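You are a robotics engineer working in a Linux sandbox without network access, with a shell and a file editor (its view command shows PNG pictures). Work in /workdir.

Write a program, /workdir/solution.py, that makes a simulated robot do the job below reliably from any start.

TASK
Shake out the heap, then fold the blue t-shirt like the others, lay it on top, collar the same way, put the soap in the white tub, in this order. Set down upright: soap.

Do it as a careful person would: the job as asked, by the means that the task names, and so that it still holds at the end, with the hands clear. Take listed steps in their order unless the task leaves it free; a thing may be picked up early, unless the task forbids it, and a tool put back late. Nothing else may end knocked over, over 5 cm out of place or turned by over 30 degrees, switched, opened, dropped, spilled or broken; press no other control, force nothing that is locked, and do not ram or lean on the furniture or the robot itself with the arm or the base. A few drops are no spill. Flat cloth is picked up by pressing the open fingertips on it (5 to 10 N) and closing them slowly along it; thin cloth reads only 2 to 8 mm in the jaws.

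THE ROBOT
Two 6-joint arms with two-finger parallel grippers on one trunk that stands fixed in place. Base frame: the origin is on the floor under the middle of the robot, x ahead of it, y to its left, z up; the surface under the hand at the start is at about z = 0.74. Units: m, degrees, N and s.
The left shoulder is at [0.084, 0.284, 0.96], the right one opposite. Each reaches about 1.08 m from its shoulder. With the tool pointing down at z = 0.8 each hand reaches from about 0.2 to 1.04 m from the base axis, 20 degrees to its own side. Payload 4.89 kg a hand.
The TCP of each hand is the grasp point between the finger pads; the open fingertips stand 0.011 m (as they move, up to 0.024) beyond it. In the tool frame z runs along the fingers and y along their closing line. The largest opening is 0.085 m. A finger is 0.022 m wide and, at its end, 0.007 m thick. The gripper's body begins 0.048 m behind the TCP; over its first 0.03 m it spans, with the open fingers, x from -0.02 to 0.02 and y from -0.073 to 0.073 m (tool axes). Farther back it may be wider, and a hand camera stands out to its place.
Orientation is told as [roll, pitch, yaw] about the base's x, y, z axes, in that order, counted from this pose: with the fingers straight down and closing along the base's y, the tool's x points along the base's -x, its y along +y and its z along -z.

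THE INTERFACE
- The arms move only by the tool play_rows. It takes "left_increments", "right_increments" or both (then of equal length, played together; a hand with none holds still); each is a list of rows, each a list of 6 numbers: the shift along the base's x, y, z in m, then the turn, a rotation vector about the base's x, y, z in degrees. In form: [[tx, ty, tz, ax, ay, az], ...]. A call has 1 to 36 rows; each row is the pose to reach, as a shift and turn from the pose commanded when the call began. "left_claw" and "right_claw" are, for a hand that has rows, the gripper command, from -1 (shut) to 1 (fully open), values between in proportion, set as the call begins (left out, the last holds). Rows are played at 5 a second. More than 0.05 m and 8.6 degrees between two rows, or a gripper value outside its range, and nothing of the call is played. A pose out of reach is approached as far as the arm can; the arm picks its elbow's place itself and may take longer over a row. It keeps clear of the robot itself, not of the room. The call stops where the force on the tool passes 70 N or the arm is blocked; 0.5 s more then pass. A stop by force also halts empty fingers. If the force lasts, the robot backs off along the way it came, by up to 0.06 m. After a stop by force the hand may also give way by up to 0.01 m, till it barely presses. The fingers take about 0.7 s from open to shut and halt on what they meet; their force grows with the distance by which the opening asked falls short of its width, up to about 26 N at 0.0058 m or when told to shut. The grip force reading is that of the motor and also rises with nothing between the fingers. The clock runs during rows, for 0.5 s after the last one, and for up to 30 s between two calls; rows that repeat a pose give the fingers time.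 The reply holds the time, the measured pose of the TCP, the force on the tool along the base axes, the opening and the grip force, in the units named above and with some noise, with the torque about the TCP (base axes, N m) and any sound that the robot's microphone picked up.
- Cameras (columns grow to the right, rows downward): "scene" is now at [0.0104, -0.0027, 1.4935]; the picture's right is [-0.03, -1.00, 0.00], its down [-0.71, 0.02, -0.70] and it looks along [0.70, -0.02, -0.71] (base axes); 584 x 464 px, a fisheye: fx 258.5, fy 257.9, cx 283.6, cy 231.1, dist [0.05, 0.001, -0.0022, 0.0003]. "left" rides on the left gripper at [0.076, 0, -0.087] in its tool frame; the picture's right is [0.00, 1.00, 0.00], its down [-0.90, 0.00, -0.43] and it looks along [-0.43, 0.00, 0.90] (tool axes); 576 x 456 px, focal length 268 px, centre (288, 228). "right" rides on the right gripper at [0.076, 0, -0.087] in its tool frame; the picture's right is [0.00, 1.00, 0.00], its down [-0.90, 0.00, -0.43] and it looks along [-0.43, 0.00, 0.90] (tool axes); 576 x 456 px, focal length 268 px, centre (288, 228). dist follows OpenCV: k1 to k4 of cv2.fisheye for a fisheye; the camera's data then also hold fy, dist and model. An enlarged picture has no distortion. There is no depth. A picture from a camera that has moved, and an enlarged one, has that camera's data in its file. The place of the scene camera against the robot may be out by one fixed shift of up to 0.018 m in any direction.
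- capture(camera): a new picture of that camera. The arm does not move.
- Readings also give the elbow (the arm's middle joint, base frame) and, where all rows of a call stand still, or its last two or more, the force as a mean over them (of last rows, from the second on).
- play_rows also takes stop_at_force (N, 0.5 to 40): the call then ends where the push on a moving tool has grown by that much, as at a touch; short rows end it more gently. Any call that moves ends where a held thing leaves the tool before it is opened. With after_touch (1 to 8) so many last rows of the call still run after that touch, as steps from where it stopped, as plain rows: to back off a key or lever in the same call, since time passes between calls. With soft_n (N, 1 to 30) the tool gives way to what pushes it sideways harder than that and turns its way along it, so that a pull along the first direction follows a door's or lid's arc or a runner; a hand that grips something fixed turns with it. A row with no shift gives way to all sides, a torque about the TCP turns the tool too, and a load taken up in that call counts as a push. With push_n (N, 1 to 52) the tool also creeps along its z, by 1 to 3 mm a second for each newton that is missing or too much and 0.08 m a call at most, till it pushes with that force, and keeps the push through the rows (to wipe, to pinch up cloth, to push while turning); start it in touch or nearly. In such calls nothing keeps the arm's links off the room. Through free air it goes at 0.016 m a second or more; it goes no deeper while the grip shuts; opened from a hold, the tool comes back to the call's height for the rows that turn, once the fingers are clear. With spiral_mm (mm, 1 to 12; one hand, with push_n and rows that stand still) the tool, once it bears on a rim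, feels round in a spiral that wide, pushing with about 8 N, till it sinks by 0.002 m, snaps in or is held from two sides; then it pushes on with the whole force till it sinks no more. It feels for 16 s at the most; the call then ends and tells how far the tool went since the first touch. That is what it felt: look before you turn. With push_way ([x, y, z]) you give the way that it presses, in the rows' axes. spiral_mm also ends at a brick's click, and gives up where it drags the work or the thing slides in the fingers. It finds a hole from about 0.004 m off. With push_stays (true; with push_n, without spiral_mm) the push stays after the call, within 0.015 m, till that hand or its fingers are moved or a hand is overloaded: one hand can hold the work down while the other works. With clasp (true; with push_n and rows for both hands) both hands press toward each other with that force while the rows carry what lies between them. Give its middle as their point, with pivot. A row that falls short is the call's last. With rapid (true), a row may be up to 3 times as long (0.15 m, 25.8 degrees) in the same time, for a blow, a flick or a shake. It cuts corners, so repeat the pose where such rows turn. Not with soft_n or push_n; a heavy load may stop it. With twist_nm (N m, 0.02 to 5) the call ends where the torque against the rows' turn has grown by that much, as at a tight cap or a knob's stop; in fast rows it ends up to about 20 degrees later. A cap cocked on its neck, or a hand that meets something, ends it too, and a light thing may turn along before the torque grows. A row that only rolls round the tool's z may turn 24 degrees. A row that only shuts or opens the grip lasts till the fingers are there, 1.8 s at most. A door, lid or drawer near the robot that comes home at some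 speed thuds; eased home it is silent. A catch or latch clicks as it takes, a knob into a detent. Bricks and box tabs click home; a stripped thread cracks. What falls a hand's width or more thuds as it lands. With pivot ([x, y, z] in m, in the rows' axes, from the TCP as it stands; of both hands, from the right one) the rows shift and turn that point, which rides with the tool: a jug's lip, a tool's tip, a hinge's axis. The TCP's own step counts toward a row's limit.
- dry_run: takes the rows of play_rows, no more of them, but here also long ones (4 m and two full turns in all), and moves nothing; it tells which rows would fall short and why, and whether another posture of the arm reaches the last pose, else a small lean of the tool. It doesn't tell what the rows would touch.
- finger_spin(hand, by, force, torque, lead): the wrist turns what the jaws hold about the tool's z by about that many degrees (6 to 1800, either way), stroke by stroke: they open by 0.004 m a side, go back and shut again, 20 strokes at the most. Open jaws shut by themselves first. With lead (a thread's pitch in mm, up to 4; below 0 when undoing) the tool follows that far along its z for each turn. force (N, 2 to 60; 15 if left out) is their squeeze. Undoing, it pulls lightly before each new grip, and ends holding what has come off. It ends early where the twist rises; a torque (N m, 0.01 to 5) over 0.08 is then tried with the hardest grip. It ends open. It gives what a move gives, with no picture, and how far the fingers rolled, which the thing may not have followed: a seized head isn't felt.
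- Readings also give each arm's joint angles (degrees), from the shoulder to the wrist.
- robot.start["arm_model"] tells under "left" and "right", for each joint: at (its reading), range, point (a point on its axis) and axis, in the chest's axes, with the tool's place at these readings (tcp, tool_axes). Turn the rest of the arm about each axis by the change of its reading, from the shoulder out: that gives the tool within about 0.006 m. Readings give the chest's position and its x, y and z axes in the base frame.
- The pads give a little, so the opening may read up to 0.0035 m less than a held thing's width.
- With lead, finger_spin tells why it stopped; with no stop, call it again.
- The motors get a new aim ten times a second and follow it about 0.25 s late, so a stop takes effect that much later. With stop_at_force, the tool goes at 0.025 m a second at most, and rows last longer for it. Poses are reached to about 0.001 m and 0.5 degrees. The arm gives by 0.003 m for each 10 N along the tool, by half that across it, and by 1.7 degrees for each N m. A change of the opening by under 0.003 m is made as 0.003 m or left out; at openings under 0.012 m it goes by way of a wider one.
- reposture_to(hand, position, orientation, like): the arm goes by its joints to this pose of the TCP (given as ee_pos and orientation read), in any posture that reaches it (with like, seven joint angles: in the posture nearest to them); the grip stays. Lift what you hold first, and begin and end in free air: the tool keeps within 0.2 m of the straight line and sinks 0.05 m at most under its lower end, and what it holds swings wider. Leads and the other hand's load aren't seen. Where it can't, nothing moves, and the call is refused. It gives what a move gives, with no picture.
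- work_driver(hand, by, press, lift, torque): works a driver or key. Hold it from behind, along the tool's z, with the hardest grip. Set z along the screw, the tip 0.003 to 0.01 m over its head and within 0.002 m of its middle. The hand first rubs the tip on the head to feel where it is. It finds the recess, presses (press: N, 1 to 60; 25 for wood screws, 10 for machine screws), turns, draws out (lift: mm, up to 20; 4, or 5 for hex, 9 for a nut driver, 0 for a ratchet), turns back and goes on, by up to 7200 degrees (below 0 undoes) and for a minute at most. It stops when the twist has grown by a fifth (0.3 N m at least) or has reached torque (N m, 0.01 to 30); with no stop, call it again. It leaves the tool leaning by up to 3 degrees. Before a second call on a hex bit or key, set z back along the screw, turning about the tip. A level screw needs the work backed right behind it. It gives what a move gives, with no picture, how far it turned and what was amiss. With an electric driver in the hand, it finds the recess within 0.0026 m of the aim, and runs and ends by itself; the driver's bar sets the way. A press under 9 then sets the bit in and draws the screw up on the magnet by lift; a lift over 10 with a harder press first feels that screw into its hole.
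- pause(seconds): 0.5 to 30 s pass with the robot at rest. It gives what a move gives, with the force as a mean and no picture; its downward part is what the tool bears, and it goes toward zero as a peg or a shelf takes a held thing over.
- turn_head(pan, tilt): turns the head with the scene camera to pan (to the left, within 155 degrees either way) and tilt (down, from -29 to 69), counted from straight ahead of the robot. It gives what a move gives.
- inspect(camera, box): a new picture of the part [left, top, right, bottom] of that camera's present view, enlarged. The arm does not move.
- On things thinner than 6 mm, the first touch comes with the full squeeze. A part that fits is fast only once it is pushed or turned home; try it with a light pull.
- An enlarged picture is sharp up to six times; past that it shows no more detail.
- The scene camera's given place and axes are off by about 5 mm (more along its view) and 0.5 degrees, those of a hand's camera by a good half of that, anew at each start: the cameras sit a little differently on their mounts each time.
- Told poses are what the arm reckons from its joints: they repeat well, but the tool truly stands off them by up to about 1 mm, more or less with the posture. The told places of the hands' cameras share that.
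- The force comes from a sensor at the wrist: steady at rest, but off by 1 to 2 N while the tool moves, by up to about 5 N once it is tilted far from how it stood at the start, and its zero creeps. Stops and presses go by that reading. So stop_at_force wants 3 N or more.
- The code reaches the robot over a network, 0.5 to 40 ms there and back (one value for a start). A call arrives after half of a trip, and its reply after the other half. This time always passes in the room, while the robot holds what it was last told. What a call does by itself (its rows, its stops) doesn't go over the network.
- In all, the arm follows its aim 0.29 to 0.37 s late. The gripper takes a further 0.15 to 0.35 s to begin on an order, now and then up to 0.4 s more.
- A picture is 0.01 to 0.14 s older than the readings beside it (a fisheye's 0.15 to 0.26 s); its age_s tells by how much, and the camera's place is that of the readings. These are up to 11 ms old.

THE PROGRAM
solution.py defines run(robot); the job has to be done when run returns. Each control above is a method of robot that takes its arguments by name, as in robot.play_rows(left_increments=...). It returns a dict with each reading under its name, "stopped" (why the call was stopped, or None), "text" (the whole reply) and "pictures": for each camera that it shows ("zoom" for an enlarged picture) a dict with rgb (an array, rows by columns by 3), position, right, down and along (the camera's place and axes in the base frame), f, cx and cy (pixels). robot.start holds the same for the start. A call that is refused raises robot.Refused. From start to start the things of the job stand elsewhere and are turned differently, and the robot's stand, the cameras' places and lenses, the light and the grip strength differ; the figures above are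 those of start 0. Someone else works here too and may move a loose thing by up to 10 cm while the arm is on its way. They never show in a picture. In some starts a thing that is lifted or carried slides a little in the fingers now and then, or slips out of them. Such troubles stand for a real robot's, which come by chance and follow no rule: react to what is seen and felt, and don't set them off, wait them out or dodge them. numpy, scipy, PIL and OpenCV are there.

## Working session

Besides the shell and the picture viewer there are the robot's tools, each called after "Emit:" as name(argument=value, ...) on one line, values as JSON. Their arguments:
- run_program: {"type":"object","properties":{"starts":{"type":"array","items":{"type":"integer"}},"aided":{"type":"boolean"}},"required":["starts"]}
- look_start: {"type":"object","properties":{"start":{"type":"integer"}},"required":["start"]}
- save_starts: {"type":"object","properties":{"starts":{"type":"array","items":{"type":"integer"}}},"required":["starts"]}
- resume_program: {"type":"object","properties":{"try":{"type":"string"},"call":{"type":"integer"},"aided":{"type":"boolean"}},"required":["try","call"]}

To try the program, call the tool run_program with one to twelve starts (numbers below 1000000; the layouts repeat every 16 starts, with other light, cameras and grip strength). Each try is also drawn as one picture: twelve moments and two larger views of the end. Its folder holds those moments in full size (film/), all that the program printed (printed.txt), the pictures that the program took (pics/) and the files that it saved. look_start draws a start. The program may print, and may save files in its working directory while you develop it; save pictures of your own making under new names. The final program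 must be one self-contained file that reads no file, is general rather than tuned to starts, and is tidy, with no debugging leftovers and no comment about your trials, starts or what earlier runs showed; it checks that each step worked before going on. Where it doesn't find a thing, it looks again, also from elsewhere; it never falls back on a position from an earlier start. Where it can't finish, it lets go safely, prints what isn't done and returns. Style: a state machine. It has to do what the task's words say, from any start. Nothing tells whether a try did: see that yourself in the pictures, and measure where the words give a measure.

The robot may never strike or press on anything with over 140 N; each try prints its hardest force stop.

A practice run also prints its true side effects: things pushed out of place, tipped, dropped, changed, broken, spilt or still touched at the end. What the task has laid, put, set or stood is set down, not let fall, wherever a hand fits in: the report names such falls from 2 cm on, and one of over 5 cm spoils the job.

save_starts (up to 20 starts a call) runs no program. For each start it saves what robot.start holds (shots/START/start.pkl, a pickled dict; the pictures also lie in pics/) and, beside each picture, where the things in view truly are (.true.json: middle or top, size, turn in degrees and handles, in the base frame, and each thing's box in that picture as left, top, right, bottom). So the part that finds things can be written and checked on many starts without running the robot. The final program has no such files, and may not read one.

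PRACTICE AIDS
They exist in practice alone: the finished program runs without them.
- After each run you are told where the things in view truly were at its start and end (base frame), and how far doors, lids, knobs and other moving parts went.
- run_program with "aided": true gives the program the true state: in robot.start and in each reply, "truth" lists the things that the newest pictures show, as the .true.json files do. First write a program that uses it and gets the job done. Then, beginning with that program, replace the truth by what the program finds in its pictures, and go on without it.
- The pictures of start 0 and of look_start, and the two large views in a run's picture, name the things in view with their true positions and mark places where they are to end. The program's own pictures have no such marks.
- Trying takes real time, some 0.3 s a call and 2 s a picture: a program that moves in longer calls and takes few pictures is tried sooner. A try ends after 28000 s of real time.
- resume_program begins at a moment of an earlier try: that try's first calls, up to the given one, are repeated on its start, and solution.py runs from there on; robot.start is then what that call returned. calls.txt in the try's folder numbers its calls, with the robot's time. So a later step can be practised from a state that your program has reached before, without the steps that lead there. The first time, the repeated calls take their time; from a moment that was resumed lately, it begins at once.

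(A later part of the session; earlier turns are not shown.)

```bash
cd /workdir/dev; cat parts/70_fold.py parts/90_run.py; python3 -m pyflakes ../solution.py 2>/dev/null; awk 'length>120' ../solution.py; cmp sol.py ../solution.py
```

```text
    # ------------------------------------------------------------ folding

    @property
    def strip_width(self):
        """A little less than the pile's width, for the folds ease out when the shirt is moved."""
        return self.pile.size[1] - 0.01

    def follow_strip(self):
        """Sees the shirt anew and sets the frame on its middle line. Returns whether it is still in place."""
        shirt = self.shirt = self.look()
        necks = [collar.frame.origin for collar in shirt.collars(shoulder=0.01)] if shirt else []
        neck = next((neck for neck in necks if length(neck - self.frame.origin) < 0.04), None)
        if neck is None:
            return False
        frame, half = Frame(neck, self.frame.up), self.strip_width / 2
        edges = np.array(frame.span(shirt.outline, 0.4))
        aside = np.mean(edges - np.sign(edges) * np.where(np.abs(edges) > half + 0.035, HEM_WIDTH / 2, half))
        self.frame = Frame(neck, unit(frame.place(0.4, aside) - neck))
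        return True

    def check_strip(self):
        """Finds what still lies outside the strip that the shirt is to be folded to."""
        folds = self.in_a_row("fold_side", "fold_half")
        if folds and not self.follow_strip() or folds > 5:
            return self.draw if self.shirt else self.retrieve
        outline, half = self.shirt.outline, self.strip_width / 2
        up, left = self.frame.measure(outline)
        for hand, edge in zip(HANDS, np.abs(self.frame.span(outline, 0.3))[::-1]):
            out = SIDE[hand] * left
            corner = np.where(up > 0.36, out + 0.5 * up, -1).argmax()
            sleeve = np.where(up < 0.3, out - 0.5 * np.maximum(0, up - 0.16), -1).argmax()
            ends = ((hand, corner, half + 0.035), (OTHER[hand], sleeve, min(half + 0.035, edge + 0.02)))
            self.plan = hand, {h: outline[k] for h, k, limit in ends if out[k] > limit}
            if self.plan[1]:
                return self.fold_side
        sides = np.abs([self.frame.span(outline, height) for height in (0.06, 0.15, 0.25, 0.35, 0.43)])
        if sides.min() < half - 0.03 or abs(np.median(sides.sum(1)) - 2 * half) > 0.025 * self.slack() \
                or up.max() < SHIRT_LENGTH - 0.03:
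            print("The sides are not folded evenly.")
            return self.draw
        return self.fold_half

    def fold_side(self):
        """Folds one side in over the back: its own hand takes the hem corner, the other hand the sleeve."""
        (hand, ends), frame = self.plan, self.frame
        side, other = SIDE[hand], OTHER[hand]
        combs = {hand: -0.8 * side * frame.left, other: -0.4 * side * frame.left}

        def grip(h, depth):
            if h == hand:
                return Grip(ends[h] - 0.02 * frame.up - 0.008 * side * frame.left, frame.left, 0, slew=45)
            return Grip(ends[h] + depth * self.shirt.inward(ends[h], 0.08), frame.up, OUTWARD_YAW[h], slew=45)

        def way(h, p, hem_lean):
            in_bend, least, end, lean = (0.022, 0.03, 0.018, hem_lean) if h == hand else (0.052, 0.07, 0.024, 40)
            up, left = frame.measure(p[:2])
            goal = min(self.strip_width + in_bend - side * left, side * left - least)
            path = arc(p, frame.place(up, side * goal), least, end, lean)
            return [*path, shifted(path[-1], 0.05 * combs[h], 0.06)]

        for depth, hem_lean in product((0.016, 0.028, 0.045, 0.065), (35, 15)):
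            grips = {h: grip(h, depth) for h in ends}
            plan = self.plan_pinch(grips, opening=0.032, onward=partial(way, hem_lean=hem_lean))
            if plan:
                break
        held = self.pinch(plan, 0.032)
        self.body.move({h: way(h, p, hem_lean)[:-1] for h, p in held.items()}, 0.15)
        self.check_hold(held)
        self.comb({h: combs[h] for h in held})

    def see_hem(self, place):
        """The middle of the strip's far end as the head sees it near that place; or None."""
        body, half = self.body, (0.075, 0.17)
        view = View(body.enlarge("scene", body.capture("scene"), place, half), place, half, 0.012)
        for outline in view.blobs(view.blue, 0.004)[:1]:
            frame = Frame(place, self.frame.up)
            end = np.median([frame.reach(outline, out)[1] for out in (-0.05, -0.025, 0, 0.025, 0.05)])
            right, left = frame.span(outline, end - 0.025)
            if abs(left - right - self.strip_width) < 0.045:
                return frame.place(end, (right + left) / 2)
        return None

    def fold_half(self):
        """Draws the strip nearer by its shoulders and lays them over onto the hem, where that has come to lie."""
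        body, outline, frame = self.body, self.shirt.outline, self.frame
        end = np.median([frame.reach(outline, out)[1] for out in (-0.05, -0.025, 0, 0.025, 0.05)])
        hem = frame.place(end, np.mean(frame.span(outline, end - 0.04)))
        body.call("turn_head", pan=0, tilt=45)
        before = self.see_hem(hem)
        grips = {}
        for h, edge in zip(HANDS, frame.span(outline, 0.05)[::-1]):
            out = SIDE[h] * np.clip(abs(edge) - 0.022, 0.068, 0.082)
            shoulder = frame.place(frame.reach(outline, out)[0] + 0.02, out)
            grips[h] = Grip(shoulder, frame.up, OUTWARD_YAW[h], scoop=4, slew=15)
        held = self.pinch(self.plan_pinch(grips, opening=0.044), 0.044, thickness=0.012)
        room = min(p[0] - body.arms[h].nearest(p[1]) for h, p in held.items())
        drawn = -frame.up * min(frame.origin[0] - self.edge + 0.19, room)
        self.carry([{h: shifted(p, share * drawn, 0.018) for h, p in held.items()} for share in (0.02, 1)], 0.15)
        after = self.see_hem(hem + drawn)
        hem = hem + (drawn - 0.01 * frame.up if before is None or after is None else after - before)
        aside = np.mean(frame.span(outline, 0.06)) / 2
        goals = {h: hem - frame.measure(p[:2])[0] * frame.up + (frame.measure(p[:2])[1] - aside) * frame.left
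                 for h, p in held.items()}
        body.move({h: arc(body.pose(h), goal, 0.16, 0.022, 40) for h, goal in goals.items()}, 0.2)
        self.check_hold(HANDS)
        self.comb({h: frame.up for h in HANDS})

    def slack(self):
        """From the fourth folding on, each one makes the checks a little less strict."""
        return float(np.clip(0.7 + 0.1 * self.history.count("fold_half"), 1, 1.3))

    def check_packet(self):
        """Measures the folded shirt against the pile; one that is not neat is shaken out again."""
        self.shirt = self.look()
        if self.shirt is None:
            return self.examine
        self.packet = self.shirt.packet(angle_of(self.frame.up), 0.012)
        if self.packet.box.size[0] > 0.4:
            return self.check_strip
        flaws = self.packet.flaws(self.pile, 1.15 * self.slack())
        if flaws or self.in_a_row("stack") > 2:
            print("The fold is not neat: " + ", ".join(flaws))
            return self.retrieve
        self.steps_done = 2
        self.pile = self.look_at_pile(PILE.foot).find_pile() or self.pile
        return self.stack

    # ------------------------------------------------------------ stacking

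    def stack(self):
        """Lifts the folded shirt by its two sides, near the collar, and draws it onto the pile."""
        box, frame, pile, right_arm = self.packet.box, self.packet.frame, self.pile, self.body.arms["right"]
        ahead, hang = box.size[0] / 2 - 0.04, box.size[0] - 0.04
        sides = dict(zip(HANDS, frame.span(self.packet.outline, ahead)[::-1]))
        across = heading(min(box.yaw, 9) + 90)
        grips = {h: Grip(frame.place(ahead, sides[h] - SIDE[h] * 0.02), -SIDE[h] * across, 90 - 90 * SIDE[h],
                         scoop=10, slew=0) for h in HANDS}
        held = self.pinch(self.plan_pinch(grips, opening=0.06), 0.06, force=9, thickness=0.02)

        def stop(centre, yaw, back, height):
            """The hands as they hold the shirt lying at that place, drawn back and raised."""
            axes = Frame(centre, heading(yaw))
            return {h: pose(axes.place(ahead - back, sides[h] - SIDE[h] * 0.024), height, p[3] + yaw - box.yaw,
                            -SIDE[h] * 25 * axes.left) for h, p in held.items()}

        def over_pile(back, height, short=(0, 0)):
            return stop(pile.centre + short, pile.yaw, back, pile.top + height)

        def in_reach(poses):
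            return right_arm.slack(right_arm.fit(poses["right"])) > 0.004

        lift = [(0.02, 0.06), (0.09, hang - 0.04), (0.14, hang + 0.08)]
        lay = [(hang + 0.03, hang + 0.035), (hang + 0.02, hang - 0.02), (0.09, 0.09), (0.03, 0.04), (0.008, 0.027),
               (-0.002, 0.015)]
        short = np.zeros(2)
        while not in_reach(over_pile(*lay[-2], short)):
            short += 0.004 * unit(right_arm.base[:2] - pile.centre)
        stops = [over_pile(*step, short) for step in lay]
        self.carry([stop(box.centre, box.yaw, *step) for step in lift], 0.15)
        self.carry(stops[:-1], [0.2] + [0.15] * 4)
        if in_reach(stops[-1]):
            self.carry(stops[-1:], 0.15)
            self.comb({h: SIDE[h] * pile.axes[1] for h in HANDS}, 0.04)
        else:
            self.comb({"right": -pile.axes[1]}, 0.04)
            self.carry([{"left": over_pile(*step)["left"]} for step in ((-0.004, 0.04), (-0.002, 0.02))], 0.08)
            self.comb({"left": pile.axes[1]}, 0.04)

    def check_stack(self):
        """Measures how the shirt lies on the pile."""
        view = self.look_at_pile(self.pile.top + 0.006)
        shirt = self.shirt = view.find_shirt()
        if shirt is None or length(shirt.middle() - self.pile.centre) > 0.15:
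            return self.check_packet
        self.packet = shirt.packet(self.pile.yaw, view.height)
        flaws = self.packet.flaws(self.pile, self.slack())
        offsets = (self.packet.box.corners() - self.pile.corners()) @ self.pile.axes.T
        askew = np.abs(offsets).max() > 0.019 * self.slack()
        if not askew and (view.red & (length(view.xy - self.pile.centre) < 0.19)).sum() * view.grain ** 2 > 0.006:
            flaws.append("the pile has moved")
        if shirt.creases(self.packet.box) > 0.145 * self.slack():
            flaws.append("creases")
        if askew and not flaws and self.in_a_row("align") < 3:
            return self.align
        if flaws or askew:
            print("The shirt does not lie neatly on the pile: " + ", ".join(flaws or ["askew"]))
            if len(self.history) + self.ACTIONS_TO_REFOLD <= self.MOST_ACTIONS:
                return self.retrieve
            print("Not done: fold the shirt neatly")
        self.steps_done = 3
        return self.check_soap

    def align(self):
        """Pulls the shirt into place on the pile by the corner that has to lead."""
        box = self.packet.box
        corners = box.corners()
        shifts = replace(self.pile, size=box.size).corners() - corners
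        pulls = [(corners[k] + 0.035 * unit(corners[(k + turn) % 4] - corners[k]),
                  unit(corners[(k - turn) % 4] - corners[k]), shifts[k]) for k, turn in product(range(4), (1, -1))]
        place, inward, shift = min(pulls, key=lambda pull: pull[1] @ pull[2])
        grip = Grip(place + 0.018 * inward, inward, -45, scoop=7, slew=0, floor=self.pile.top + 0.005)
        held = self.pinch(self.plan_pinch({"left": grip}, opening=0.055), 0.055, force=9, thickness=0.015)["left"]
        self.carry([{"left": shifted(held, share * (shift + 0.006 * inward), 0.015)} for share in (0, 1)], 0.06)
        self.comb({"left": -inward}, 0.04, 0.02)

def run(robot):
    Job(robot).run()
```

```bash
cd /workdir/dev; cat parts/40_shirt.py; cat parts/80_soap.py
```

```text
@dataclass
class Frame:
    """Places on a garment: how far up from an origin, and how far to the left of it."""
    origin: np.ndarray
    up: np.ndarray

    @property
    def left(self):
        return perp(self.up)

    def place(self, up, left):
        return self.origin + up * self.up + left * self.left

    def measure(self, xy):
        return (xy - self.origin) @ self.up, (xy - self.origin) @ self.left

    def span(self, outline, height):
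        """Where the outline's right and left sides are at that height."""
        up, left = self.measure(outline)
        band = left[np.abs(up - height) < 0.008]
        return (band.min(), band.max()) if len(band) else (0.0, 0.0)

    def reach(self, outline, offset):
        """Where the outline's lower and upper ends are at that offset from the middle."""
        return Frame(self.origin, -self.left).span(outline, -offset)


@dataclass
class Hem:
    """The shirt's lower edge in an outline."""
    corners: np.ndarray     # as they follow each other anticlockwise round the shirt
    frame: Frame            # from the hem's middle toward the neck
    is_open: bool           # the body lies at its full width behind it


@dataclass
class Collar:
    """The neck opening in an outline."""
    tips: np.ndarray        # indices into the outline, anticlockwise
    frame: Frame            # from between the tips toward the hem


@dataclass
class Packet:
    """A folded shirt."""
    box: Box                # through the straight part of each edge; its yaw points to the collar
    outline: np.ndarray
    sticks_out: float       # the most that any part juts out of its edge
    sun: np.ndarray         # middle of the print on the chest, or None

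    @property
    def frame(self):
        return Frame(self.box.centre, self.box.axes[0])

    def flaws(self, model, slack):
        """What keeps it from being folded like the model; the limits grow with the slack."""
        size = np.array(self.box.size[:2])
        up, left = (np.inf, np.inf) if self.sun is None else self.frame.measure(self.sun)
        measures = {"size": (np.abs(size - 0.003 - model.size[:2]).max(), 0.02),
                    "size over all": ((np.ptp(self.frame.measure(self.outline), axis=1) - model.size[:2]).max(), 0.029),
                    "sticking out": (self.sticks_out, 0.012),
                    "squareness": (1 - area_of(self.outline) / size.prod(), 0.07),
                    "collar to the side": (abs(left), 0.017),
                    "collar off the edge": (abs(size[0] / 2 - up - SUN_DEPTH), 0.018)}
        return [name for name, (value, limit) in measures.items() if value > limit * slack]


class Shirt:
    """The blue shirt's outline in a view, and what can be told from it."""
    STEP = 0.002

    def __init__(self, view, blue):
        self.view = view
        hull = view.inside(hull_of(blue))
        _, patch = cv2.connectedComponents(opened(view.yellow | view.white, 5))
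        printed = (patch > 0) & (np.bincount(patch.ravel(), hull.ravel()) > 0.6 * np.bincount(patch.ravel()))[patch]
        cloth = view.inside(blue) | (hull & (view.blue | printed))
        cloth = cv2.morphologyEx(cloth.astype(np.uint8), cv2.MORPH_CLOSE, np.ones((3, 3), np.uint8))
        line = gaussian_filter1d(view.blobs(cloth, 0.004)[0], 1.2, axis=0, mode="wrap")
        run = np.r_[0, np.cumsum(length(np.roll(line, -1, 0) - line))]
        marks = np.arange(0, run[-1], self.STEP)
        self.outline = np.stack([np.interp(marks, run[:-1], c, period=run[-1]) for c in line.T], 1)
        self.mask = view.inside(self.outline)
        self.points = view.xy[self.mask]
        self.shows_print = (self.mask & printed).sum() * view.grain ** 2 > 0.0004
        index = np.arange(len(self.outline))
        self.sharpness = wrap(angle_of(self.point(index + 14) - self.outline)
                              - angle_of(self.outline - self.point(index - 14)))
        self.corners = index[self.sharpness >= np.maximum(maximum_filter1d(self.sharpness, 21, mode="wrap"), 35)]

    def point(self, index):
        return self.outline[index % len(self.outline)]

    def inward(self, place, radius=0.04):
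        """The way into the cloth from a place on its outline."""
        distance = length(self.points - place)
        return unit(self.points[distance < distance.min() + radius].mean(0) - place)

    def end(self, way):
        """The corner that sticks out farthest that way."""
        return self.outline[(self.outline @ way + 0.0003 * np.clip(self.sharpness, 0, 110)).argmax()]

    def partner(self, corner):
        """The corner, about a hem's length from this one, that is freest to be pinched; or None."""
        def merit(k):
            crowd = (length(self.points - self.outline[k]) < 0.05).sum() * self.view.grain ** 2 / (np.pi * 0.05 ** 2)
            return -crowd - abs(length(self.outline[k] - corner) - 0.32)

        near = [k for k in self.corners if 0.27 < length(self.outline[k] - corner) < 0.43]
        return self.outline[max(near, key=merit)] if near else None

    def stitching(self, index):
        """How strongly a seam line runs beside that stretch of the outline."""
        inward = perp(unit(self.point(index + 7) - self.point(index - 7)))
        depths = np.array([np.linspace(d - slant, d + slant, len(index))
                           for d in np.arange(0.009, 0.028, 0.001) for slant in np.arange(-0.006, 0.007, 0.002)])
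        return np.median(self.view.sample(self.view.seams, self.point(index) + depths[..., None] * inward), 1).max()

    def hem(self):
        """The hem, if both its corners show: a nearly straight, stitched edge of the right length."""
        found = []
        for first, last in product(self.corners, repeat=2):
            a, b = self.outline[first], self.outline[last]
            index = first + np.arange(8, (last - first) % len(self.outline) - 8)
            frame = Frame((a + b) / 2, perp(unit(b - a)))
            bow = frame.measure(self.point(index))[0]
            if not 0.26 < length(b - a) < 0.37 or bow.max() > 0.022 or bow.min() < -0.035:
                continue
            sides = np.array([frame.span(self.outline, height) for height in (0.05, 0.1, 0.15, 0.2)])
            is_open = np.abs(np.abs(sides) - HEM_WIDTH / 2).max() < 0.04 and frame.reach(self.outline, 0)[1] > 0.3
            found.append((self.stitching(index) + 0.015 * is_open, Hem(np.array([a, b]), frame, is_open)))
        merit, hem = max(found, key=lambda f: f[0], default=(0, None))
        return hem if merit > 0.022 else None

    def collars(self, shoulder):
        """Shallow notches between two tips, with that much of sloping shoulder on both sides; the best first."""
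        found, beyond = [], round(shoulder / self.STEP)
        for first, last in product(self.corners, repeat=2):
            last += len(self.outline) * (last < first)
            a, b = self.point(first), self.point(last)
            if abs(length(b - a) - NECK_WIDTH) > 0.02 or (last - first) * self.STEP > 1.3 * NECK_WIDTH:
                continue
            frame = Frame((a + b) / 2, perp(unit(b - a)))
            depth, aside = frame.measure(self.point(np.arange(first - beyond, last + beyond + 1)))
            misfit = np.abs(depth - np.interp(np.abs(aside), *COLLAR_LINE)).mean()
            if depth[len(depth) // 2] > 0.002 and misfit < 0.007:
                found.append((misfit, Collar(np.array([first, last]), frame)))
        return [collar for _, collar in sorted(found, key=lambda f: f[0])]

    def middle(self):
        """The place that is deepest inside the outline."""
        depth = cv2.distanceTransform(np.pad(self.mask, 1).astype(np.uint8), cv2.DIST_L2, 3)[1:-1, 1:-1]
        return self.view.xy[np.unravel_index(depth.argmax(), depth.shape)]

    def creases(self, box):
        """How much darker than the cloth around them the deepest hollows inside that box are."""
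        view = self.view
        cloth = (view.blue & self.mask).astype(np.float32)
        light = cloth * np.log(view.rgb[..., 2].astype(np.float32) + 4)
        inner = replace(box, size=np.subtract(box.size, (0.04, 0.06, 0)))
        plain = view.inside(inner.corners()) & (cv2.erode(cloth, np.ones((9, 9), np.uint8)) > 0)
        around, within = (cv2.GaussianBlur(light, (0, 0), blur)[plain] / cv2.GaussianBlur(cloth, (0, 0), blur)[plain]
                          for blur in (0.02 / view.grain, 0.004 / view.grain))
        return np.percentile(around - within, 98) if plain.any() else np.inf

    def packet(self, yaw, height):
        """The shirt taken as a folded one that lies at that height with its collar about that way."""
        outline = self.view.lifted(self.outline, height)
        box = turned_to(square_up(outline, PILE), yaw)
        up, left = Frame(box.centre, box.axes[0]).measure(outline)
        edges, juts = [], []
        for out, along, size in ((up, left, box.size[1]), (left, up, box.size[0])):
            for sign in (1, -1):
                side = sign * out[(sign * out > 0) & (np.abs(along) < 0.42 * size)]
                foot, edge = np.percentile(side, [25, 60]) if len(side) else (0, 0)
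                edges.append(edge)
                juts.append((sign * out).max() - foot)
        far, near, left, right = edges
        box = replace(box, size=(far + near, left + right, PILE.size[2]),
                      centre=box.centre + np.array([far - near, left - right]) / 2 @ box.axes)
        suns = self.view.blobs(self.view.yellow & self.mask, 0.001)
        sun = self.view.lifted(suns[0].mean(0), height + 0.018) if suns else None
        return Packet(box, outline, max(juts[0] - COLLAR_JUT, *juts[1:]), sun)


    # ------------------------------------------------------------ the soap

    def see_soap(self, place):
        """The soap as a hand's camera sees it from above and aside of that place; or None."""
        hand = "left" if place[1] > self.lane - 0.02 else "right"
        for shift in ((-0.06, 0.0), (0.0, SIDE[hand] * 0.04)):
            self.travel({hand: self.overlook(hand, place + shift, 0.28), OTHER[hand]: self.away(OTHER[hand])})
            picture = self.body.capture(hand)
            soap = View(picture, place, (0.17, 0.17), grain=0.001).find_soap(self.edge, models=ANY_SOAP)
            if soap and soap.size == FLAT_SOAP.size:
                close = self.body.enlarge(hand, picture, soap.centre, (0.06, 0.06))
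                self.soap_top = View(close, soap.centre, (0.06, 0.06), soap.top, 0.0005).top_of_label(soap)
            if soap:
                return soap
        return None

    def find_soap(self):
        soap = self.see_soap(self.soap.centre)
        if soap:
            return soap
        for outline in [o for view in self.look_around() for o in view.soap_outlines(self.edge)][:3]:
            soap = self.see_soap(outline.mean(0))
            if soap:
                return soap
        raise Trouble("the soap is not in view")

    def find_tub(self):
        self.travel({"left": self.away("left"), "right": self.parked("right")})
        tub = View(self.body.capture("right"), self.tub.centre, (0.32, 0.32), grain=0.003).find_tub()
        tub = tub or next(filter(None, (view.find_tub() for view in self.look_around())), None)
        if tub is None:
            raise Trouble("the white tub is not in view")
        return tub

    def check_soap(self):
        self.tub = self.find_tub()
        self.soap = self.find_soap()
        self.choose_lane()
        if self.soap.size != SOAP.size:
            self.plan = length(self.soap.centre - self.spot(0.15)) < 0.12 and self.plan_tipping()
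            return self.tip_soap if self.plan else self.move_soap
        if not self.soap_in_tub():
            return self.move_soap
        self.steps_done = 4
        return None

    def soap_in_tub(self):
        return self.tub.distance(np.c_[self.soap.corners(), np.zeros(4) - 1]).max() < -0.015

    def soap_gap(self):
        """How wide the jaws are opened for the soap."""
        return min(self.soap.size[1] + 0.04, WIDE)

    def move_soap(self):
        """Carries the soap into the tub, or to the middle of the table to be righted or taken on by the other hand."""
        soap = self.soap
        grip = Grip(soap.centre, soap.axes[1], 0, slew=0, floor=max(soap.top - 0.034, 0.02))
        opening, obstacles = self.soap_gap(), self.obstacles()[:3 if self.soap_in_tub() else 4]
        options = [(cost + 5 * (h == "left"), h, p)
                   for h in HANDS for cost, p in self.pinch_poses(h, grip, opening, obstacles)]
        if not options:
            raise Trouble("the soap cannot be reached")
        _, hand, p = min(options, key=lambda option: option[0])
        self.travel({hand: backed(p, 0.1), OTHER[hand]: self.away(OTHER[hand])}, opening)
        seen = View(self.body.capture(hand), soap.centre, (0.1, 0.1), grain=0.001).find_soap(self.edge, models=[soap])
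        if seen is None or length(seen.centre - soap.centre) > 0.012 or abs(wrap(seen.yaw - soap.yaw, 180)) > 12:
            raise Trouble("the soap is no longer where it was")
        with self.holding_soap(hand, shifted(p, seen.centre - soap.centre)) as held:
            self.carry_soap(hand, held)

    def plan_tipping(self):
        """A hand and its poses that tip the toppled soap over, clear of other things; or None."""
        soap, options = self.soap, []
        ways = [way for way in (soap.axes[0], -soap.axes[0]) if soap.size == FLAT_SOAP.size or way @ self.soap_top <= 0]
        to_foot = np.array([soap.size[2] - 0.018, soap.size[0] - 0.026])
        for hand, way, flip in product(HANDS, ways, (0, 180)):
            twist = wrap(angle_of(way) + flip - MIDDLE_YAW[hand])
            path = [pose(soap.centre + (soap.size[0] / 2 - to_foot[1]) * way, to_foot @ heading(turn),
                         MIDDLE_YAW[hand] + twist, (45 - turn) * way) for turn in (0, 30, 60, 90)]
            body = np.concatenate([hand_points(p, WIDE)[10:] for p in path])
            clear = min(body[:, 2].min(), self.room(body, self.obstacles()[:4])) > 0.015
            if clear and abs(twist) < 150 and all(self.body.arms[hand].slack(backed(p, 0.06)) > 0.015 for p in path):
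                options.append((abs(twist), hand, path))
        return min(options, key=lambda option: option[0])[1:] if options else None

    def tip_soap(self):
        """Gives the toppled soap a quarter turn: from flat onto an end, and from there onto its foot."""
        hand, path = self.plan
        self.travel({hand: raised(backed(path[0], 0.06), 0.15), OTHER[hand]: self.away(OTHER[hand])}, self.soap_gap())
        with self.holding_soap(hand, path[0]):
            self.carry([{hand: shifted(p, 0, 0.015)} for p in path], 0.1)

    @contextmanager
    def holding_soap(self, hand, p):
        """Grips the soap at that pose; whatever happens while it is held, it is then set down."""
        body = self.body
        body.move({hand: [backed(p, 0.055)]}, 0.2)
        if body.move({hand: [p]}, 0.08, stop_at_force=4):
            body.move({hand: [backed(p, 0.1)]}, 0.12)
            raise Trouble("a finger came down on something")
        body.stay([hand], 1, 0.0)
        try:
            if abs(body.opening(hand) - self.soap.size[1]) > 0.006:
                raise Trouble("the hand does not hold the soap")
            yield body.pose(hand)
        finally:
            self.soap = replace(self.soap, centre=body.pose(hand)[:2])
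            self.soap_top = heading(angle_of(self.soap_top) + body.pose(hand)[3] - p[3])
            self.set_down(hand)

    def soap_goal(self, hand, held, *places):
        """The least turned pose with the soap level at the first of these places that is in reach; or None."""
        for place, turn in product(places, sorted(range(-180, 181, 15), key=abs)):
            p = swung(held, place, turn)
            if abs(p[3] - MIDDLE_YAW[hand]) < 150 and self.body.arms[hand].slack(p) > 0.015:
                return p
        return None

    def carry_soap(self, hand, held):
        """Takes the soap over the tub's rim and down inside; where that cannot be done, to the middle of the table."""
        low, over, tub = 0.018, TUB.top + 0.035, self.tub
        gate = self.soap_goal(hand, held, *(self.spot(depth) for depth in np.arange(held[0] - self.edge, 0, -0.03)))
        if self.soap.size == SOAP.size:
            relay = self.soap_goal(hand, held, *(self.spot(depth) for depth in (0.25, 0.2, 0.15)))
        else:
            relay = swung(held, self.spot(max(0.1, 0.56 - self.edge)), OUTWARD_YAW[hand] - held[3])
        if gate is None or relay is None:
            raise Trouble("the soap cannot be carried level")
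        goal = self.soap_goal(hand, held, *(tub.centre + shift * unit(gate[:2] - tub.centre) for shift in (0, 0.03)))
        lift, stretch = (over, 1.0) if self.soap_in_tub() else (0.04, DISH.size[0])
        past = held + (gate - held) * stretch / max(stretch, length(gate[:2] - held[:2]))
        way = [(held, lift), (held, lift), (past, lift), (past, low), (gate, low)]
        self.carry([{hand: shifted(p, 0, rise)} for p, rise in way], [0.1, 0.1, 0.15, 0.15, 0.15])
        if goal is not None and self.soap.size == SOAP.size:
            self.carry([{hand: shifted(p, 0, over)} for p in (gate, gate, goal)], 0.15)
            self.body.move({hand: [shifted(goal, 0, low)]}, 0.1, stop_at_force=4)
            if self.body.pose(hand)[2] < goal[2] + TUB.top / 2:
                return
            self.carry([{hand: shifted(p, 0, over)} for p in (goal, goal, relay)], 0.15)
        self.carry([{hand: shifted(relay, 0, low)}], 0.15)

    def set_down(self, hand):
        """Lowers what the hand holds till it stands, lets go and rises."""
        body = self.body
        if body.opening(hand) > 0.016:
            body.move({hand: [raised(body.pose(hand), 0.004)]}, 0.02, stop_at_force=4)
        body.stay([hand], 1, min(body.opening(hand) + 0.025, WIDE))
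        body.move({hand: [backed(body.pose(hand), 0.1)]}, 0.12)
```

```bash
cd /workdir/dev; cp -r parts parts_058; cp ../solution.py solution_058.py; md5sum ../solution.py
```

```text
d2f86b9dbe6929e62cdcf0ee8420e6a5  ../solution.py
```

Emit:
run_program(starts=[1048,1049,1050,1051,1052,1053,1054,1055,1056,1057,1058,1059])

```text
start 1048: the program ran to its end; ended at 561 s after 291 calls; force stops 0; side effects: none; picture: runs/058_start1048/film.png
truly, at the start (base frame, m): blue t-shirt middle [0.597, 0.01, 0.775], its own corners (two of the hem, then the upper outer ends) [[0.678, 0.006, 0.742], [0.602, -0.013, 0.741], [0.58, 0.108, 0.741], [0.658, -0.063, 0.743]], the middle of its top edge [0.506, 0.063, 0.741], 17% lying open; soap middle [0.788, 0.378, 0.772], turned 100.0 degrees; wash tub top [0.539, -0.346, 0.744], turned -88.0 degrees; white tub middle [0.539, -0.346, 0.777], turned -88.0 degrees; folded red t-shirt middle [0.527, 0.426, 0.775], turned -97.0 degrees; folded white t-shirt middle [0.534, 0.422, 0.754], turned -98.0 degrees; t-shirt tray middle [0.532, 0.426, 0.746], turned -98.0 degrees; small dish middle [0.788, 0.378, 0.745], turned 105.0 degrees
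truly, at the end (base frame, m): blue t-shirt middle [0.519, 0.419, 0.798], its own corners (two of the hem, then the upper outer ends) [[0.646, 0.456, 0.79], [0.624, 0.372, 0.795], [0.474, 0.32, 0.807], [0.515, 0.381, 0.804]], the middle of its top edge [0.637, 0.402, 0.792], 27% lying open; soap middle [0.54, -0.346, 0.772], turned 100.0 degrees; wash tub top [0.539, -0.346, 0.744], turned -88.0 degrees; green shorts middle [0.526, 0.868, 0.777], its own corners (two of the hem, then the upper outer ends) [[0.474, 0.877, 0.745], [0.479, 0.759, 0.745], [0.588, 0.745, 0.747], [0.614, 0.894, 0.747]], the middle of its top edge [0.543, 0.79, 0.745], 18% lying open; red tub middle [0.526, 0.858, 0.777], turned -90.0 degrees
Action 1: draw
Action 2: open
Action 3: open
Action 4: hem
Action 5: shoulders
Action 6: hem
Action 7: smooth
Action 8: fold_side
Action 9: fold_side
Action 10: fold_half
Action 11: stack
The shirt does not lie neatly on the pile: size over all, sticking out
Action 12: retrieve
Action 13: open
Action 14: open
Action 15: shoulders
Action 16: hem
Action 17: fold_side
Action 18: fold_side
Action 19: fold_half
Action 20: stack
Action 21: move_soap

start 1049: the program ran to its end; ended at 282 s after 151 calls; force stops 0; side effects: none; picture: runs/058_start1049/film.png
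truly, at the start (base frame, m): blue t-shirt middle [0.697, 0.06, 0.775], its own corners (two of the hem, then the upper outer ends) [[0.778, 0.055, 0.742], [0.702, 0.037, 0.741], [0.68, 0.158, 0.741], [0.758, -0.013, 0.743]], the middle of its top edge [0.606, 0.113, 0.741], 17% lying open; soap middle [0.881, 0.373, 0.772], turned -109.0 degrees; wash tub top [0.604, -0.302, 0.744], turned -81.0 degrees; folded red t-shirt middle [0.628, 0.426, 0.775], turned -93.0 degrees; folded white t-shirt middle [0.634, 0.425, 0.754], turned -94.0 degrees; t-shirt tray middle [0.632, 0.426, 0.746], turned -94.0 degrees; white tub middle [0.604, -0.302, 0.777], turned -81.0 degrees; small dish middle [0.881, 0.373, 0.745], turned -104.0 degrees
truly, at the end (base frame, m): blue t-shirt middle [0.624, 0.429, 0.799], its own corners (two of the hem, then the upper outer ends) [[0.73, 0.481, 0.789], [0.741, 0.366, 0.793], [0.645, 0.355, 0.8], [0.574, 0.519, 0.8]], the middle of its top edge [0.747, 0.423, 0.795], 28% lying open; soap middle [0.602, -0.304, 0.772], turned -109.0 degrees; wash tub top [0.604, -0.302, 0.744], turned -81.0 degrees
Action 1: draw
Action 2: open
Action 3: open
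Action 4: shoulders
Action 5: hem
Action 6: smooth
Action 7: fold_side
Action 8: fold_side
Action 9: fold_half
Action 10: stack
Action 11: move_soap

start 1050: the program ran to its end; ended at 259 s after 140 calls; force stops 0; side effects: none; picture: runs/058_start1050/film.png
truly, at the start (base frame, m): blue t-shirt middle [0.665, 0.13, 0.775], its own corners (two of the hem, then the upper outer ends) [[0.584, 0.135, 0.742], [0.66, 0.153, 0.741], [0.682, 0.032, 0.741], [0.604, 0.203, 0.743]], the middle of its top edge [0.756, 0.077, 0.741], 17% lying open; soap middle [0.817, 0.35, 0.772], turned -65.0 degrees; wash tub top [0.58, -0.301, 0.744], turned -97.0 degrees; white tub middle [0.58, -0.301, 0.777], turned -97.0 degrees; folded red t-shirt middle [0.573, 0.512, 0.775], turned -87.0 degrees; folded white t-shirt middle [0.583, 0.516, 0.754], turned -88.0 degrees; t-shirt tray middle [0.577, 0.513, 0.746], turned -87.0 degrees; small dish middle [0.817, 0.35, 0.745], turned -60.0 degrees
truly, at the end (base frame, m): blue t-shirt middle [0.568, 0.51, 0.799], its own corners (two of the hem, then the upper outer ends) [[0.679, 0.562, 0.796], [0.687, 0.457, 0.797], [0.525, 0.46, 0.792], [0.558, 0.573, 0.794]], the middle of its top edge [0.691, 0.521, 0.793], 28% lying open; soap middle [0.578, -0.305, 0.772], turned -65.0 degrees; wash tub top [0.58, -0.301, 0.744], turned -97.0 degrees; folded red t-shirt middle [0.573, 0.512, 0.775], turned -87.0 degrees
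Action 1: draw
Action 2: open
Action 3: shoulders
Action 4: hem
Action 5: smooth
Action 6: fold_side
Action 7: fold_side
Action 8: fold_half
Action 9: stack
Action 10: move_soap

start 1051: the program ran to its end; ended at 916 s after 475 calls; force stops 0; side effects: none; picture: runs/058_start1051/film.png
truly, at the start (base frame, m): blue t-shirt middle [0.615, 0.18, 0.775], its own corners (two of the hem, then the upper outer ends) [[0.534, 0.185, 0.742], [0.61, 0.203, 0.741], [0.632, 0.082, 0.741], [0.554, 0.253, 0.743]], the middle of its top edge [0.706, 0.127, 0.741], 17% lying open; soap middle [0.781, 0.559, 0.772], turned 149.0 degrees; wash tub top [0.541, -0.208, 0.744], turned -74.0 degrees; folded red t-shirt middle [0.535, 0.6, 0.775], turned -91.0 degrees; white tub middle [0.541, -0.208, 0.777], turned -74.0 degrees; folded white t-shirt middle [0.542, 0.601, 0.754], turned -93.0 degrees; t-shirt tray middle [0.54, 0.601, 0.746], turned -92.0 degrees; small dish middle [0.781, 0.559, 0.745], turned 154.0 degrees
truly, at the end (base frame, m): blue t-shirt middle [0.532, 0.607, 0.798], its own corners (two of the hem, then the upper outer ends) [[0.662, 0.656, 0.795], [0.653, 0.562, 0.796], [0.529, 0.531, 0.794], [0.523, 0.691, 0.794]], the middle of its top edge [0.644, 0.62, 0.792], 28% lying open; soap middle [0.545, -0.213, 0.772], turned 150.0 degrees; wash tub top [0.541, -0.208, 0.744], turned -74.0 degrees; folded red t-shirt middle [0.546, 0.594, 0.775], turned -95.0 degrees; folded white t-shirt middle [0.552, 0.592, 0.754], turned -97.0 degrees; t-shirt tray middle [0.542, 0.611, 0.746], turned -91.0 degrees
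Action 1: draw
Action 2: open
Action 3: hem
Action 4: shoulders
Action 5: hem
Action 6: shoulders
Action 7: hem
Action 8: smooth
Action 9: fold_side
Action 10: fold_side
Action 11: fold_half
The fold is not neat: collar to the side
Action 12: retrieve
Action 13: draw
Action 14: open
Action 15: hem
Action 16: hem
Action 17: open
Action 18: shoulders
Action 19: hem
Action 20: smooth
Action 21: fold_side
Action 22: fold_side
Action 23: fold_side
Action 24: fold_half
The fold is not neat: sticking out
Action 25: retrieve
Action 26: draw
spread: a move ended early: stopped in row 4 (left hand): the held thing left the tool; the commanded pose is now the measured one
Action 27: open
Action 28: draw
Action 29: draw
Action 30: open
Action 31: hem
Action 32: smooth
Action 33: fold_side
Action 34: fold_side
Action 35: fold_half
Action 36: stack
Action 37: align
Action 38: move_soap

start 1052: the program ran to its end; ended at 736 s after 565 calls; force stops 0; side effects: none; picture: runs/058_start1052/film.png
truly, at the start (base frame, m): blue t-shirt middle [0.765, 0.13, 0.775], its own corners (two of the hem, then the upper outer ends) [[0.684, 0.135, 0.742], [0.76, 0.153, 0.741], [0.782, 0.032, 0.741], [0.704, 0.203, 0.743]], the middle of its top edge [0.856, 0.077, 0.741], 17% lying open; soap middle [0.901, 0.401, 0.772], turned 85.0 degrees; wash tub top [0.731, -0.302, 0.744], turned -83.0 degrees; white tub middle [0.731, -0.302, 0.777], turned -83.0 degrees; folded red t-shirt middle [0.672, 0.564, 0.775], turned -84.0 degrees; folded white t-shirt middle [0.682, 0.571, 0.754], turned -86.0 degrees; t-shirt tray middle [0.676, 0.565, 0.746], turned -85.0 degrees; small dish middle [0.901, 0.401, 0.745], turned 90.0 degrees
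truly, at the end (base frame, m): blue t-shirt middle [0.666, 0.561, 0.798], its own corners (two of the hem, then the upper outer ends) [[0.78, 0.626, 0.797], [0.772, 0.495, 0.791], [0.684, 0.507, 0.792], [0.651, 0.632, 0.794]], the middle of its top edge [0.788, 0.58, 0.789], 28% lying open; soap middle [0.733, -0.304, 0.768], turned 86.0 degrees; wash tub top [0.341, -0.873, 0.004], turned -33.0 degrees
Action 1: draw
Action 2: open
Action 3: open
Action 4: open
Action 5: draw
Action 6: open
Action 7: open
Action 8: shoulders
Action 9: hem
Action 10: smooth
Action 11: fold_side
Action 12: fold_side
Action 13: fold_half
Action 14: stack
Action 15: move_soap
Action 16: move_soap
check_soap: the white tub is not in view
check_soap: the white tub is not in view
check_soap: the white tub is not in view
check_soap: the white tub is not in view
check_soap: the white tub is not in view
check_soap: the white tub is not in view
check_soap: the white tub is not in view
check_soap: the white tub is not in view
check_soap: the white tub is not in view
check_soap: the white tub is not in view
check_soap: the white tub is not in view
check_soap: the white tub is not in view
check_soap: the white tub is not in view
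check_soap: the white tub is not in view
check_soap: the white tub is not in view
check_soap: the white tub is not in view
check_soap: the white tub is not in view
check_soap: the white tub is not in view
check_soap: the white tub is not in view
check_soap: the white tub is not in view
check_soap: the white tub is not in view
check_soap: the white tub is not in view
check_soap: the white tub is not in view
check_soap: the white tub is not in view
check_soap: the white tub is not in view
Not done: put the soap in the tub

start 1053: the program ran to its end; ended at 503 s after 244 calls; force stops 0; side effects: none; picture: runs/058_start1053/film.png
truly, at the start (base frame, m): blue t-shirt middle [0.697, 0.06, 0.775], its own corners (two of the hem, then the upper outer ends) [[0.778, 0.055, 0.742], [0.702, 0.037, 0.741], [0.68, 0.158, 0.741], [0.758, -0.013, 0.743]], the middle of its top edge [0.606, 0.113, 0.741], 17% lying open; soap middle [0.879, 0.326, 0.772], turned 162.0 degrees; wash tub top [0.658, -0.354, 0.744], turned -84.0 degrees; white tub middle [0.658, -0.354, 0.777], turned -84.0 degrees; folded red t-shirt middle [0.615, 0.46, 0.775], turned -90.0 degrees; folded white t-shirt middle [0.621, 0.462, 0.754], turned -91.0 degrees; t-shirt tray middle [0.619, 0.461, 0.746], turned -90.0 degrees; green shorts middle [0.627, 0.917, 0.777], its own corners (two of the hem, then the upper outer ends) [[0.575, 0.926, 0.745], [0.58, 0.809, 0.745], [0.688, 0.794, 0.747], [0.715, 0.944, 0.747]], the middle of its top edge [0.643, 0.839, 0.745], 18% lying open
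truly, at the end (base frame, m): blue t-shirt middle [0.604, 0.457, 0.799], its own corners (two of the hem, then the upper outer ends) [[0.737, 0.513, 0.799], [0.725, 0.413, 0.791], [0.56, 0.368, 0.799], [0.578, 0.536, 0.794]], the middle of its top edge [0.712, 0.455, 0.791], 27% lying open; soap middle [0.657, -0.357, 0.772], turned 162.0 degrees; wash tub top [0.658, -0.354, 0.744], turned -84.0 degrees
Action 1: draw
Action 2: open
Action 3: open
Action 4: open
Action 5: draw
Action 6: open
Action 7: open
Action 8: side
Action 9: open
Action 10: open
Action 11: hem
Action 12: smooth
Action 13: fold_side
Action 14: fold_side
Action 15: fold_half
Action 16: stack
Action 17: move_soap
Action 18: move_soap

start 1054: the program ran to its end; ended at 730 s after 379 calls; force stops 0; side effects: none; picture: runs/058_start1054/film.png
truly, at the start (base frame, m): blue t-shirt middle [0.765, 0.03, 0.775], its own corners (two of the hem, then the upper outer ends) [[0.684, 0.035, 0.742], [0.76, 0.053, 0.741], [0.782, -0.068, 0.741], [0.704, 0.103, 0.743]], the middle of its top edge [0.856, -0.023, 0.741], 17% lying open; soap middle [0.932, 0.332, 0.772], turned -156.0 degrees; wash tub top [0.68, -0.344, 0.744], turned -73.0 degrees; folded red t-shirt middle [0.666, 0.455, 0.775], turned -93.0 degrees; folded white t-shirt middle [0.673, 0.455, 0.754], turned -94.0 degrees; t-shirt tray middle [0.67, 0.456, 0.746], turned -94.0 degrees; white tub middle [0.68, -0.344, 0.777], turned -73.0 degrees
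truly, at the end (base frame, m): blue t-shirt middle [0.658, 0.453, 0.799], its own corners (two of the hem, then the upper outer ends) [[0.784, 0.5, 0.79], [0.756, 0.345, 0.809], [0.636, 0.402, 0.793], [0.688, 0.528, 0.794]], the middle of its top edge [0.772, 0.434, 0.79], 28% lying open; soap middle [0.677, -0.347, 0.772], turned -178.0 degrees; wash tub top [0.68, -0.344, 0.744], turned -73.0 degrees
Action 1: draw
Action 2: open
Action 3: open
Action 4: open
Action 5: shoulders
Action 6: hem
Action 7: smooth
Action 8: fold_side
Action 9: fold_side
Action 10: fold_half
Action 11: stack
The shirt does not lie neatly on the pile: creases
Action 12: retrieve
Action 13: draw
Action 14: open
Action 15: draw
Action 16: open
Action 17: open
Action 18: shoulders
Action 19: hem
Action 20: smooth
Action 21: fold_side
Action 22: fold_side
Action 23: fold_half
Action 24: stack
move_soap: a move ended early: stopped in row 11 (left hand): the held thing left the tool; the commanded pose is now the measured one
Action 25: move_soap
Action 26: move_soap
Action 27: tip_soap
Action 28: tip_soap
Action 29: move_soap

start 1055: the program ran to its end; ended at 950 s after 489 calls; force stops 0; side effects: none; picture: runs/058_start1055/film.png
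truly, at the start (base frame, m): blue t-shirt middle [0.747, 0.01, 0.775], its own corners (two of the hem, then the upper outer ends) [[0.828, 0.005, 0.742], [0.752, -0.013, 0.741], [0.73, 0.108, 0.741], [0.808, -0.063, 0.743]], the middle of its top edge [0.656, 0.063, 0.741], 17% lying open; soap middle [0.926, 0.257, 0.772], turned 105.0 degrees; wash tub top [0.689, -0.361, 0.744], turned -88.0 degrees; folded red t-shirt middle [0.681, 0.444, 0.775], turned -95.0 degrees; folded white t-shirt middle [0.688, 0.441, 0.754], turned -97.0 degrees; t-shirt tray middle [0.685, 0.445, 0.746], turned -96.0 degrees; white tub middle [0.689, -0.361, 0.777], turned -88.0 degrees; small dish middle [0.926, 0.257, 0.745], turned 110.0 degrees
truly, at the end (base frame, m): blue t-shirt middle [0.674, 0.446, 0.798], its own corners (two of the hem, then the upper outer ends) [[0.798, 0.489, 0.795], [0.764, 0.375, 0.794], [0.637, 0.387, 0.794], [0.693, 0.53, 0.797]], the middle of its top edge [0.79, 0.425, 0.793], 28% lying open; soap middle [0.684, -0.361, 0.772], turned 100.0 degrees; wash tub top [0.689, -0.361, 0.744], turned -88.0 degrees
Action 1: draw
Action 2: draw
Action 3: open
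Action 4: open
Action 5: draw
Action 6: open
Action 7: shoulders
Action 8: hem
Action 9: smooth
smooth: a move ended early: out of reach
Action 10: smooth
fold_side: the cloth cannot be reached where it should be pinched
Action 11: fold_side
fold_side: the cloth cannot be reached where it should be pinched
Action 12: fold_side
fold_side: the cloth cannot be reached where it should be pinched
Action 13: fold_side
fold_side: the cloth cannot be reached where it should be pinched
Action 14: fold_side
fold_side: the cloth cannot be reached where it should be pinched
Action 15: fold_side
fold_side: the cloth cannot be reached where it should be pinched
Action 16: fold_side
Action 17: draw
Action 18: draw
Action 19: open
Action 20: shoulders
Action 21: hem
Action 22: smooth
Action 23: fold_side
Action 24: fold_side
Action 25: fold_half
Action 26: stack
The shirt does not lie neatly on the pile: creases
Action 27: retrieve
Action 28: draw
Action 29: draw
Action 30: open
Action 31: side
spread: a move ended early: stopped in row 4 (right hand): the held thing left the tool; the commanded pose is now the measured one
Action 32: shoulders
Action 33: open
Action 34: shoulders
Action 35: hem
Action 36: smooth
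Action 37: fold_side
Action 38: fold_side
Action 39: fold_half
Action 40: stack
move_soap: a move ended early: stopped in row 7 (left hand): the held thing left the tool; the commanded pose is now the measured one
Action 41: move_soap
Action 42: move_soap
Action 43: move_soap

start 1056: the program ran to its end; ended at 634 s after 317 calls; force stops 0; side effects: none; picture: runs/058_start1056/film.png
truly, at the start (base frame, m): blue t-shirt middle [0.615, 0.13, 0.775], its own corners (two of the hem, then the upper outer ends) [[0.534, 0.135, 0.742], [0.61, 0.153, 0.741], [0.632, 0.032, 0.741], [0.554, 0.203, 0.743]], the middle of its top edge [0.706, 0.077, 0.741], 17% lying open; soap middle [0.763, 0.48, 0.772], turned 121.0 degrees; wash tub top [0.56, -0.245, 0.744], turned -102.0 degrees; white tub middle [0.56, -0.245, 0.777], turned -102.0 degrees; folded red t-shirt middle [0.514, 0.503, 0.775], turned -87.0 degrees; folded white t-shirt middle [0.524, 0.507, 0.754], turned -88.0 degrees; t-shirt tray middle [0.518, 0.504, 0.746], turned -88.0 degrees; small dish middle [0.763, 0.48, 0.745], turned 126.0 degrees
truly, at the end (base frame, m): blue t-shirt middle [0.511, 0.501, 0.798], its own corners (two of the hem, then the upper outer ends) [[0.625, 0.545, 0.791], [0.602, 0.452, 0.792], [0.526, 0.414, 0.795], [0.528, 0.57, 0.794]], the middle of its top edge [0.63, 0.506, 0.793], 27% lying open; soap middle [0.555, -0.246, 0.772], turned 126.0 degrees; wash tub top [0.56, -0.245, 0.744], turned -102.0 degrees; folded red t-shirt middle [0.514, 0.503, 0.775], turned -87.0 degrees
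Action 1: draw
Action 2: open
Action 3: open
Action 4: draw
Action 5: open
Action 6: open
Action 7: open
Action 8: draw
Action 9: open
Action 10: open
Action 11: open
Action 12: draw
Action 13: open
Action 14: open
Action 15: shoulders
Action 16: hem
Action 17: smooth
Action 18: fold_side
Action 19: fold_side
Action 20: fold_half
Action 21: stack
move_soap: a move ended early: stopped in row 7 (left hand): the held thing left the tool; the commanded pose is now the measured one
Action 22: move_soap
move_soap: a move ended early: stopped in row 5 (left hand): the held thing left the tool; the commanded pose is now the measured one
Action 23: move_soap
Action 24: move_soap

start 1057: the program ran to its end; ended at 289 s after 152 calls; force stops 0; side effects: none; picture: runs/058_start1057/film.png
truly, at the start (base frame, m): blue t-shirt middle [0.597, 0.06, 0.775], its own corners (two of the hem, then the upper outer ends) [[0.678, 0.055, 0.742], [0.602, 0.037, 0.741], [0.58, 0.158, 0.741], [0.658, -0.013, 0.743]], the middle of its top edge [0.506, 0.113, 0.741], 17% lying open; soap middle [0.771, 0.432, 0.772], turned 93.0 degrees; wash tub top [0.531, -0.328, 0.744], turned -110.0 degrees; folded red t-shirt middle [0.542, 0.426, 0.775], turned -85.0 degrees; folded white t-shirt middle [0.552, 0.432, 0.754], turned -87.0 degrees; t-shirt tray middle [0.546, 0.427, 0.746], turned -86.0 degrees; white tub middle [0.531, -0.328, 0.777], turned -110.0 degrees; small dish middle [0.771, 0.432, 0.745], turned 98.0 degrees
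truly, at the end (base frame, m): blue t-shirt middle [0.537, 0.424, 0.798], its own corners (two of the hem, then the upper outer ends) [[0.652, 0.478, 0.791], [0.646, 0.387, 0.794], [0.549, 0.374, 0.796], [0.554, 0.492, 0.795]], the middle of its top edge [0.652, 0.44, 0.793], 28% lying open; soap middle [0.531, -0.338, 0.772], turned 93.0 degrees; wash tub top [0.531, -0.33, 0.744], turned -110.0 degrees; green shorts middle [0.527, 0.917, 0.777], its own corners (two of the hem, then the upper outer ends) [[0.475, 0.926, 0.745], [0.48, 0.809, 0.745], [0.588, 0.794, 0.747], [0.615, 0.944, 0.747]], the middle of its top edge [0.543, 0.839, 0.745], 18% lying open
Action 1: draw
Action 2: open
Action 3: open
Action 4: shoulders
Action 5: hem
Action 6: smooth
Action 7: fold_side
Action 8: fold_side
Action 9: fold_half
Action 10: stack
Action 11: move_soap

start 1058: the program ran to its end; ended at 470 s after 235 calls; force stops 0; side effects: none; picture: runs/058_start1058/film.png
truly, at the start (base frame, m): blue t-shirt middle [0.697, 0.01, 0.775], its own corners (two of the hem, then the upper outer ends) [[0.778, 0.005, 0.742], [0.702, -0.013, 0.741], [0.68, 0.108, 0.741], [0.758, -0.063, 0.743]], the middle of its top edge [0.606, 0.063, 0.741], 17% lying open; soap middle [0.881, 0.311, 0.772], turned -59.0 degrees; wash tub top [0.641, -0.374, 0.744], turned -101.0 degrees; white tub middle [0.641, -0.374, 0.777], turned -101.0 degrees; folded red t-shirt middle [0.632, 0.371, 0.775], turned -84.0 degrees; folded white t-shirt middle [0.642, 0.378, 0.754], turned -86.0 degrees; t-shirt tray middle [0.636, 0.372, 0.746], turned -85.0 degrees
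truly, at the end (base frame, m): blue t-shirt middle [0.627, 0.371, 0.797], its own corners (two of the hem, then the upper outer ends) [[0.744, 0.419, 0.791], [0.744, 0.335, 0.796], [0.663, 0.296, 0.794], [0.64, 0.446, 0.794]], the middle of its top edge [0.747, 0.384, 0.793], 28% lying open; soap middle [0.639, -0.373, 0.772], turned -60.0 degrees; wash tub top [0.641, -0.374, 0.744], turned -101.0 degrees; green shorts middle [0.627, 0.867, 0.777], its own corners (two of the hem, then the upper outer ends) [[0.575, 0.876, 0.745], [0.58, 0.759, 0.745], [0.688, 0.744, 0.747], [0.715, 0.894, 0.747]], the middle of its top edge [0.643, 0.789, 0.745], 18% lying open
Action 1: draw
Action 2: draw
Action 3: open
Action 4: shoulders
Action 5: hem
Action 6: fold_side
Action 7: draw
Action 8: open
Action 9: open
Action 10: shoulders
Action 11: hem
Action 12: fold_side
Action 13: fold_side
Action 14: fold_half
Action 15: stack
Action 16: move_soap
Action 17: move_soap

start 1059: the program ran to its end; ended at 832 s after 427 calls; force stops 0; side effects: none; picture: runs/058_start1059/film.png
truly, at the start (base frame, m): blue t-shirt middle [0.747, 0.11, 0.775], its own corners (two of the hem, then the upper outer ends) [[0.828, 0.105, 0.742], [0.752, 0.087, 0.741], [0.73, 0.208, 0.741], [0.808, 0.037, 0.743]], the middle of its top edge [0.656, 0.163, 0.741], 17% lying open; soap middle [0.932, 0.432, 0.772], turned 0.0 degrees; wash tub top [0.748, -0.309, 0.744], turned -84.0 degrees; white tub middle [0.748, -0.309, 0.777], turned -84.0 degrees; folded red t-shirt middle [0.682, 0.527, 0.775], turned -91.0 degrees; folded white t-shirt middle [0.689, 0.528, 0.754], turned -93.0 degrees; t-shirt tray middle [0.686, 0.528, 0.746], turned -92.0 degrees
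truly, at the end (base frame, m): blue t-shirt middle [0.679, 0.535, 0.798], its own corners (two of the hem, then the upper outer ends) [[0.8, 0.58, 0.795], [0.8, 0.475, 0.796], [0.676, 0.503, 0.79], [0.64, 0.614, 0.797]], the middle of its top edge [0.797, 0.534, 0.793], 28% lying open; soap middle [0.752, -0.312, 0.772], turned 0.0 degrees; wash tub top [0.748, -0.309, 0.744], turned -84.0 degrees
Action 1: draw
Action 2: draw
Action 3: open
Action 4: open
Action 5: shoulders
Action 6: hem
Action 7: fold_side
Action 8: fold_side
Action 9: fold_half
Action 10: stack
Action 11: align
Action 12: align
The shirt does not lie neatly on the pile: size
Action 13: retrieve
Action 14: draw
Action 15: open
Action 16: draw
Action 17: open
Action 18: open
Action 19: open
Action 20: shoulders
Action 21: hem
Action 22: open
Action 23: hem
Action 24: open
Action 25: hem
Action 26: smooth
Action 27: fold_side
Action 28: fold_side
Action 29: fold_half
Action 30: stack
Action 31: move_soap
Action 32: move_soap
```

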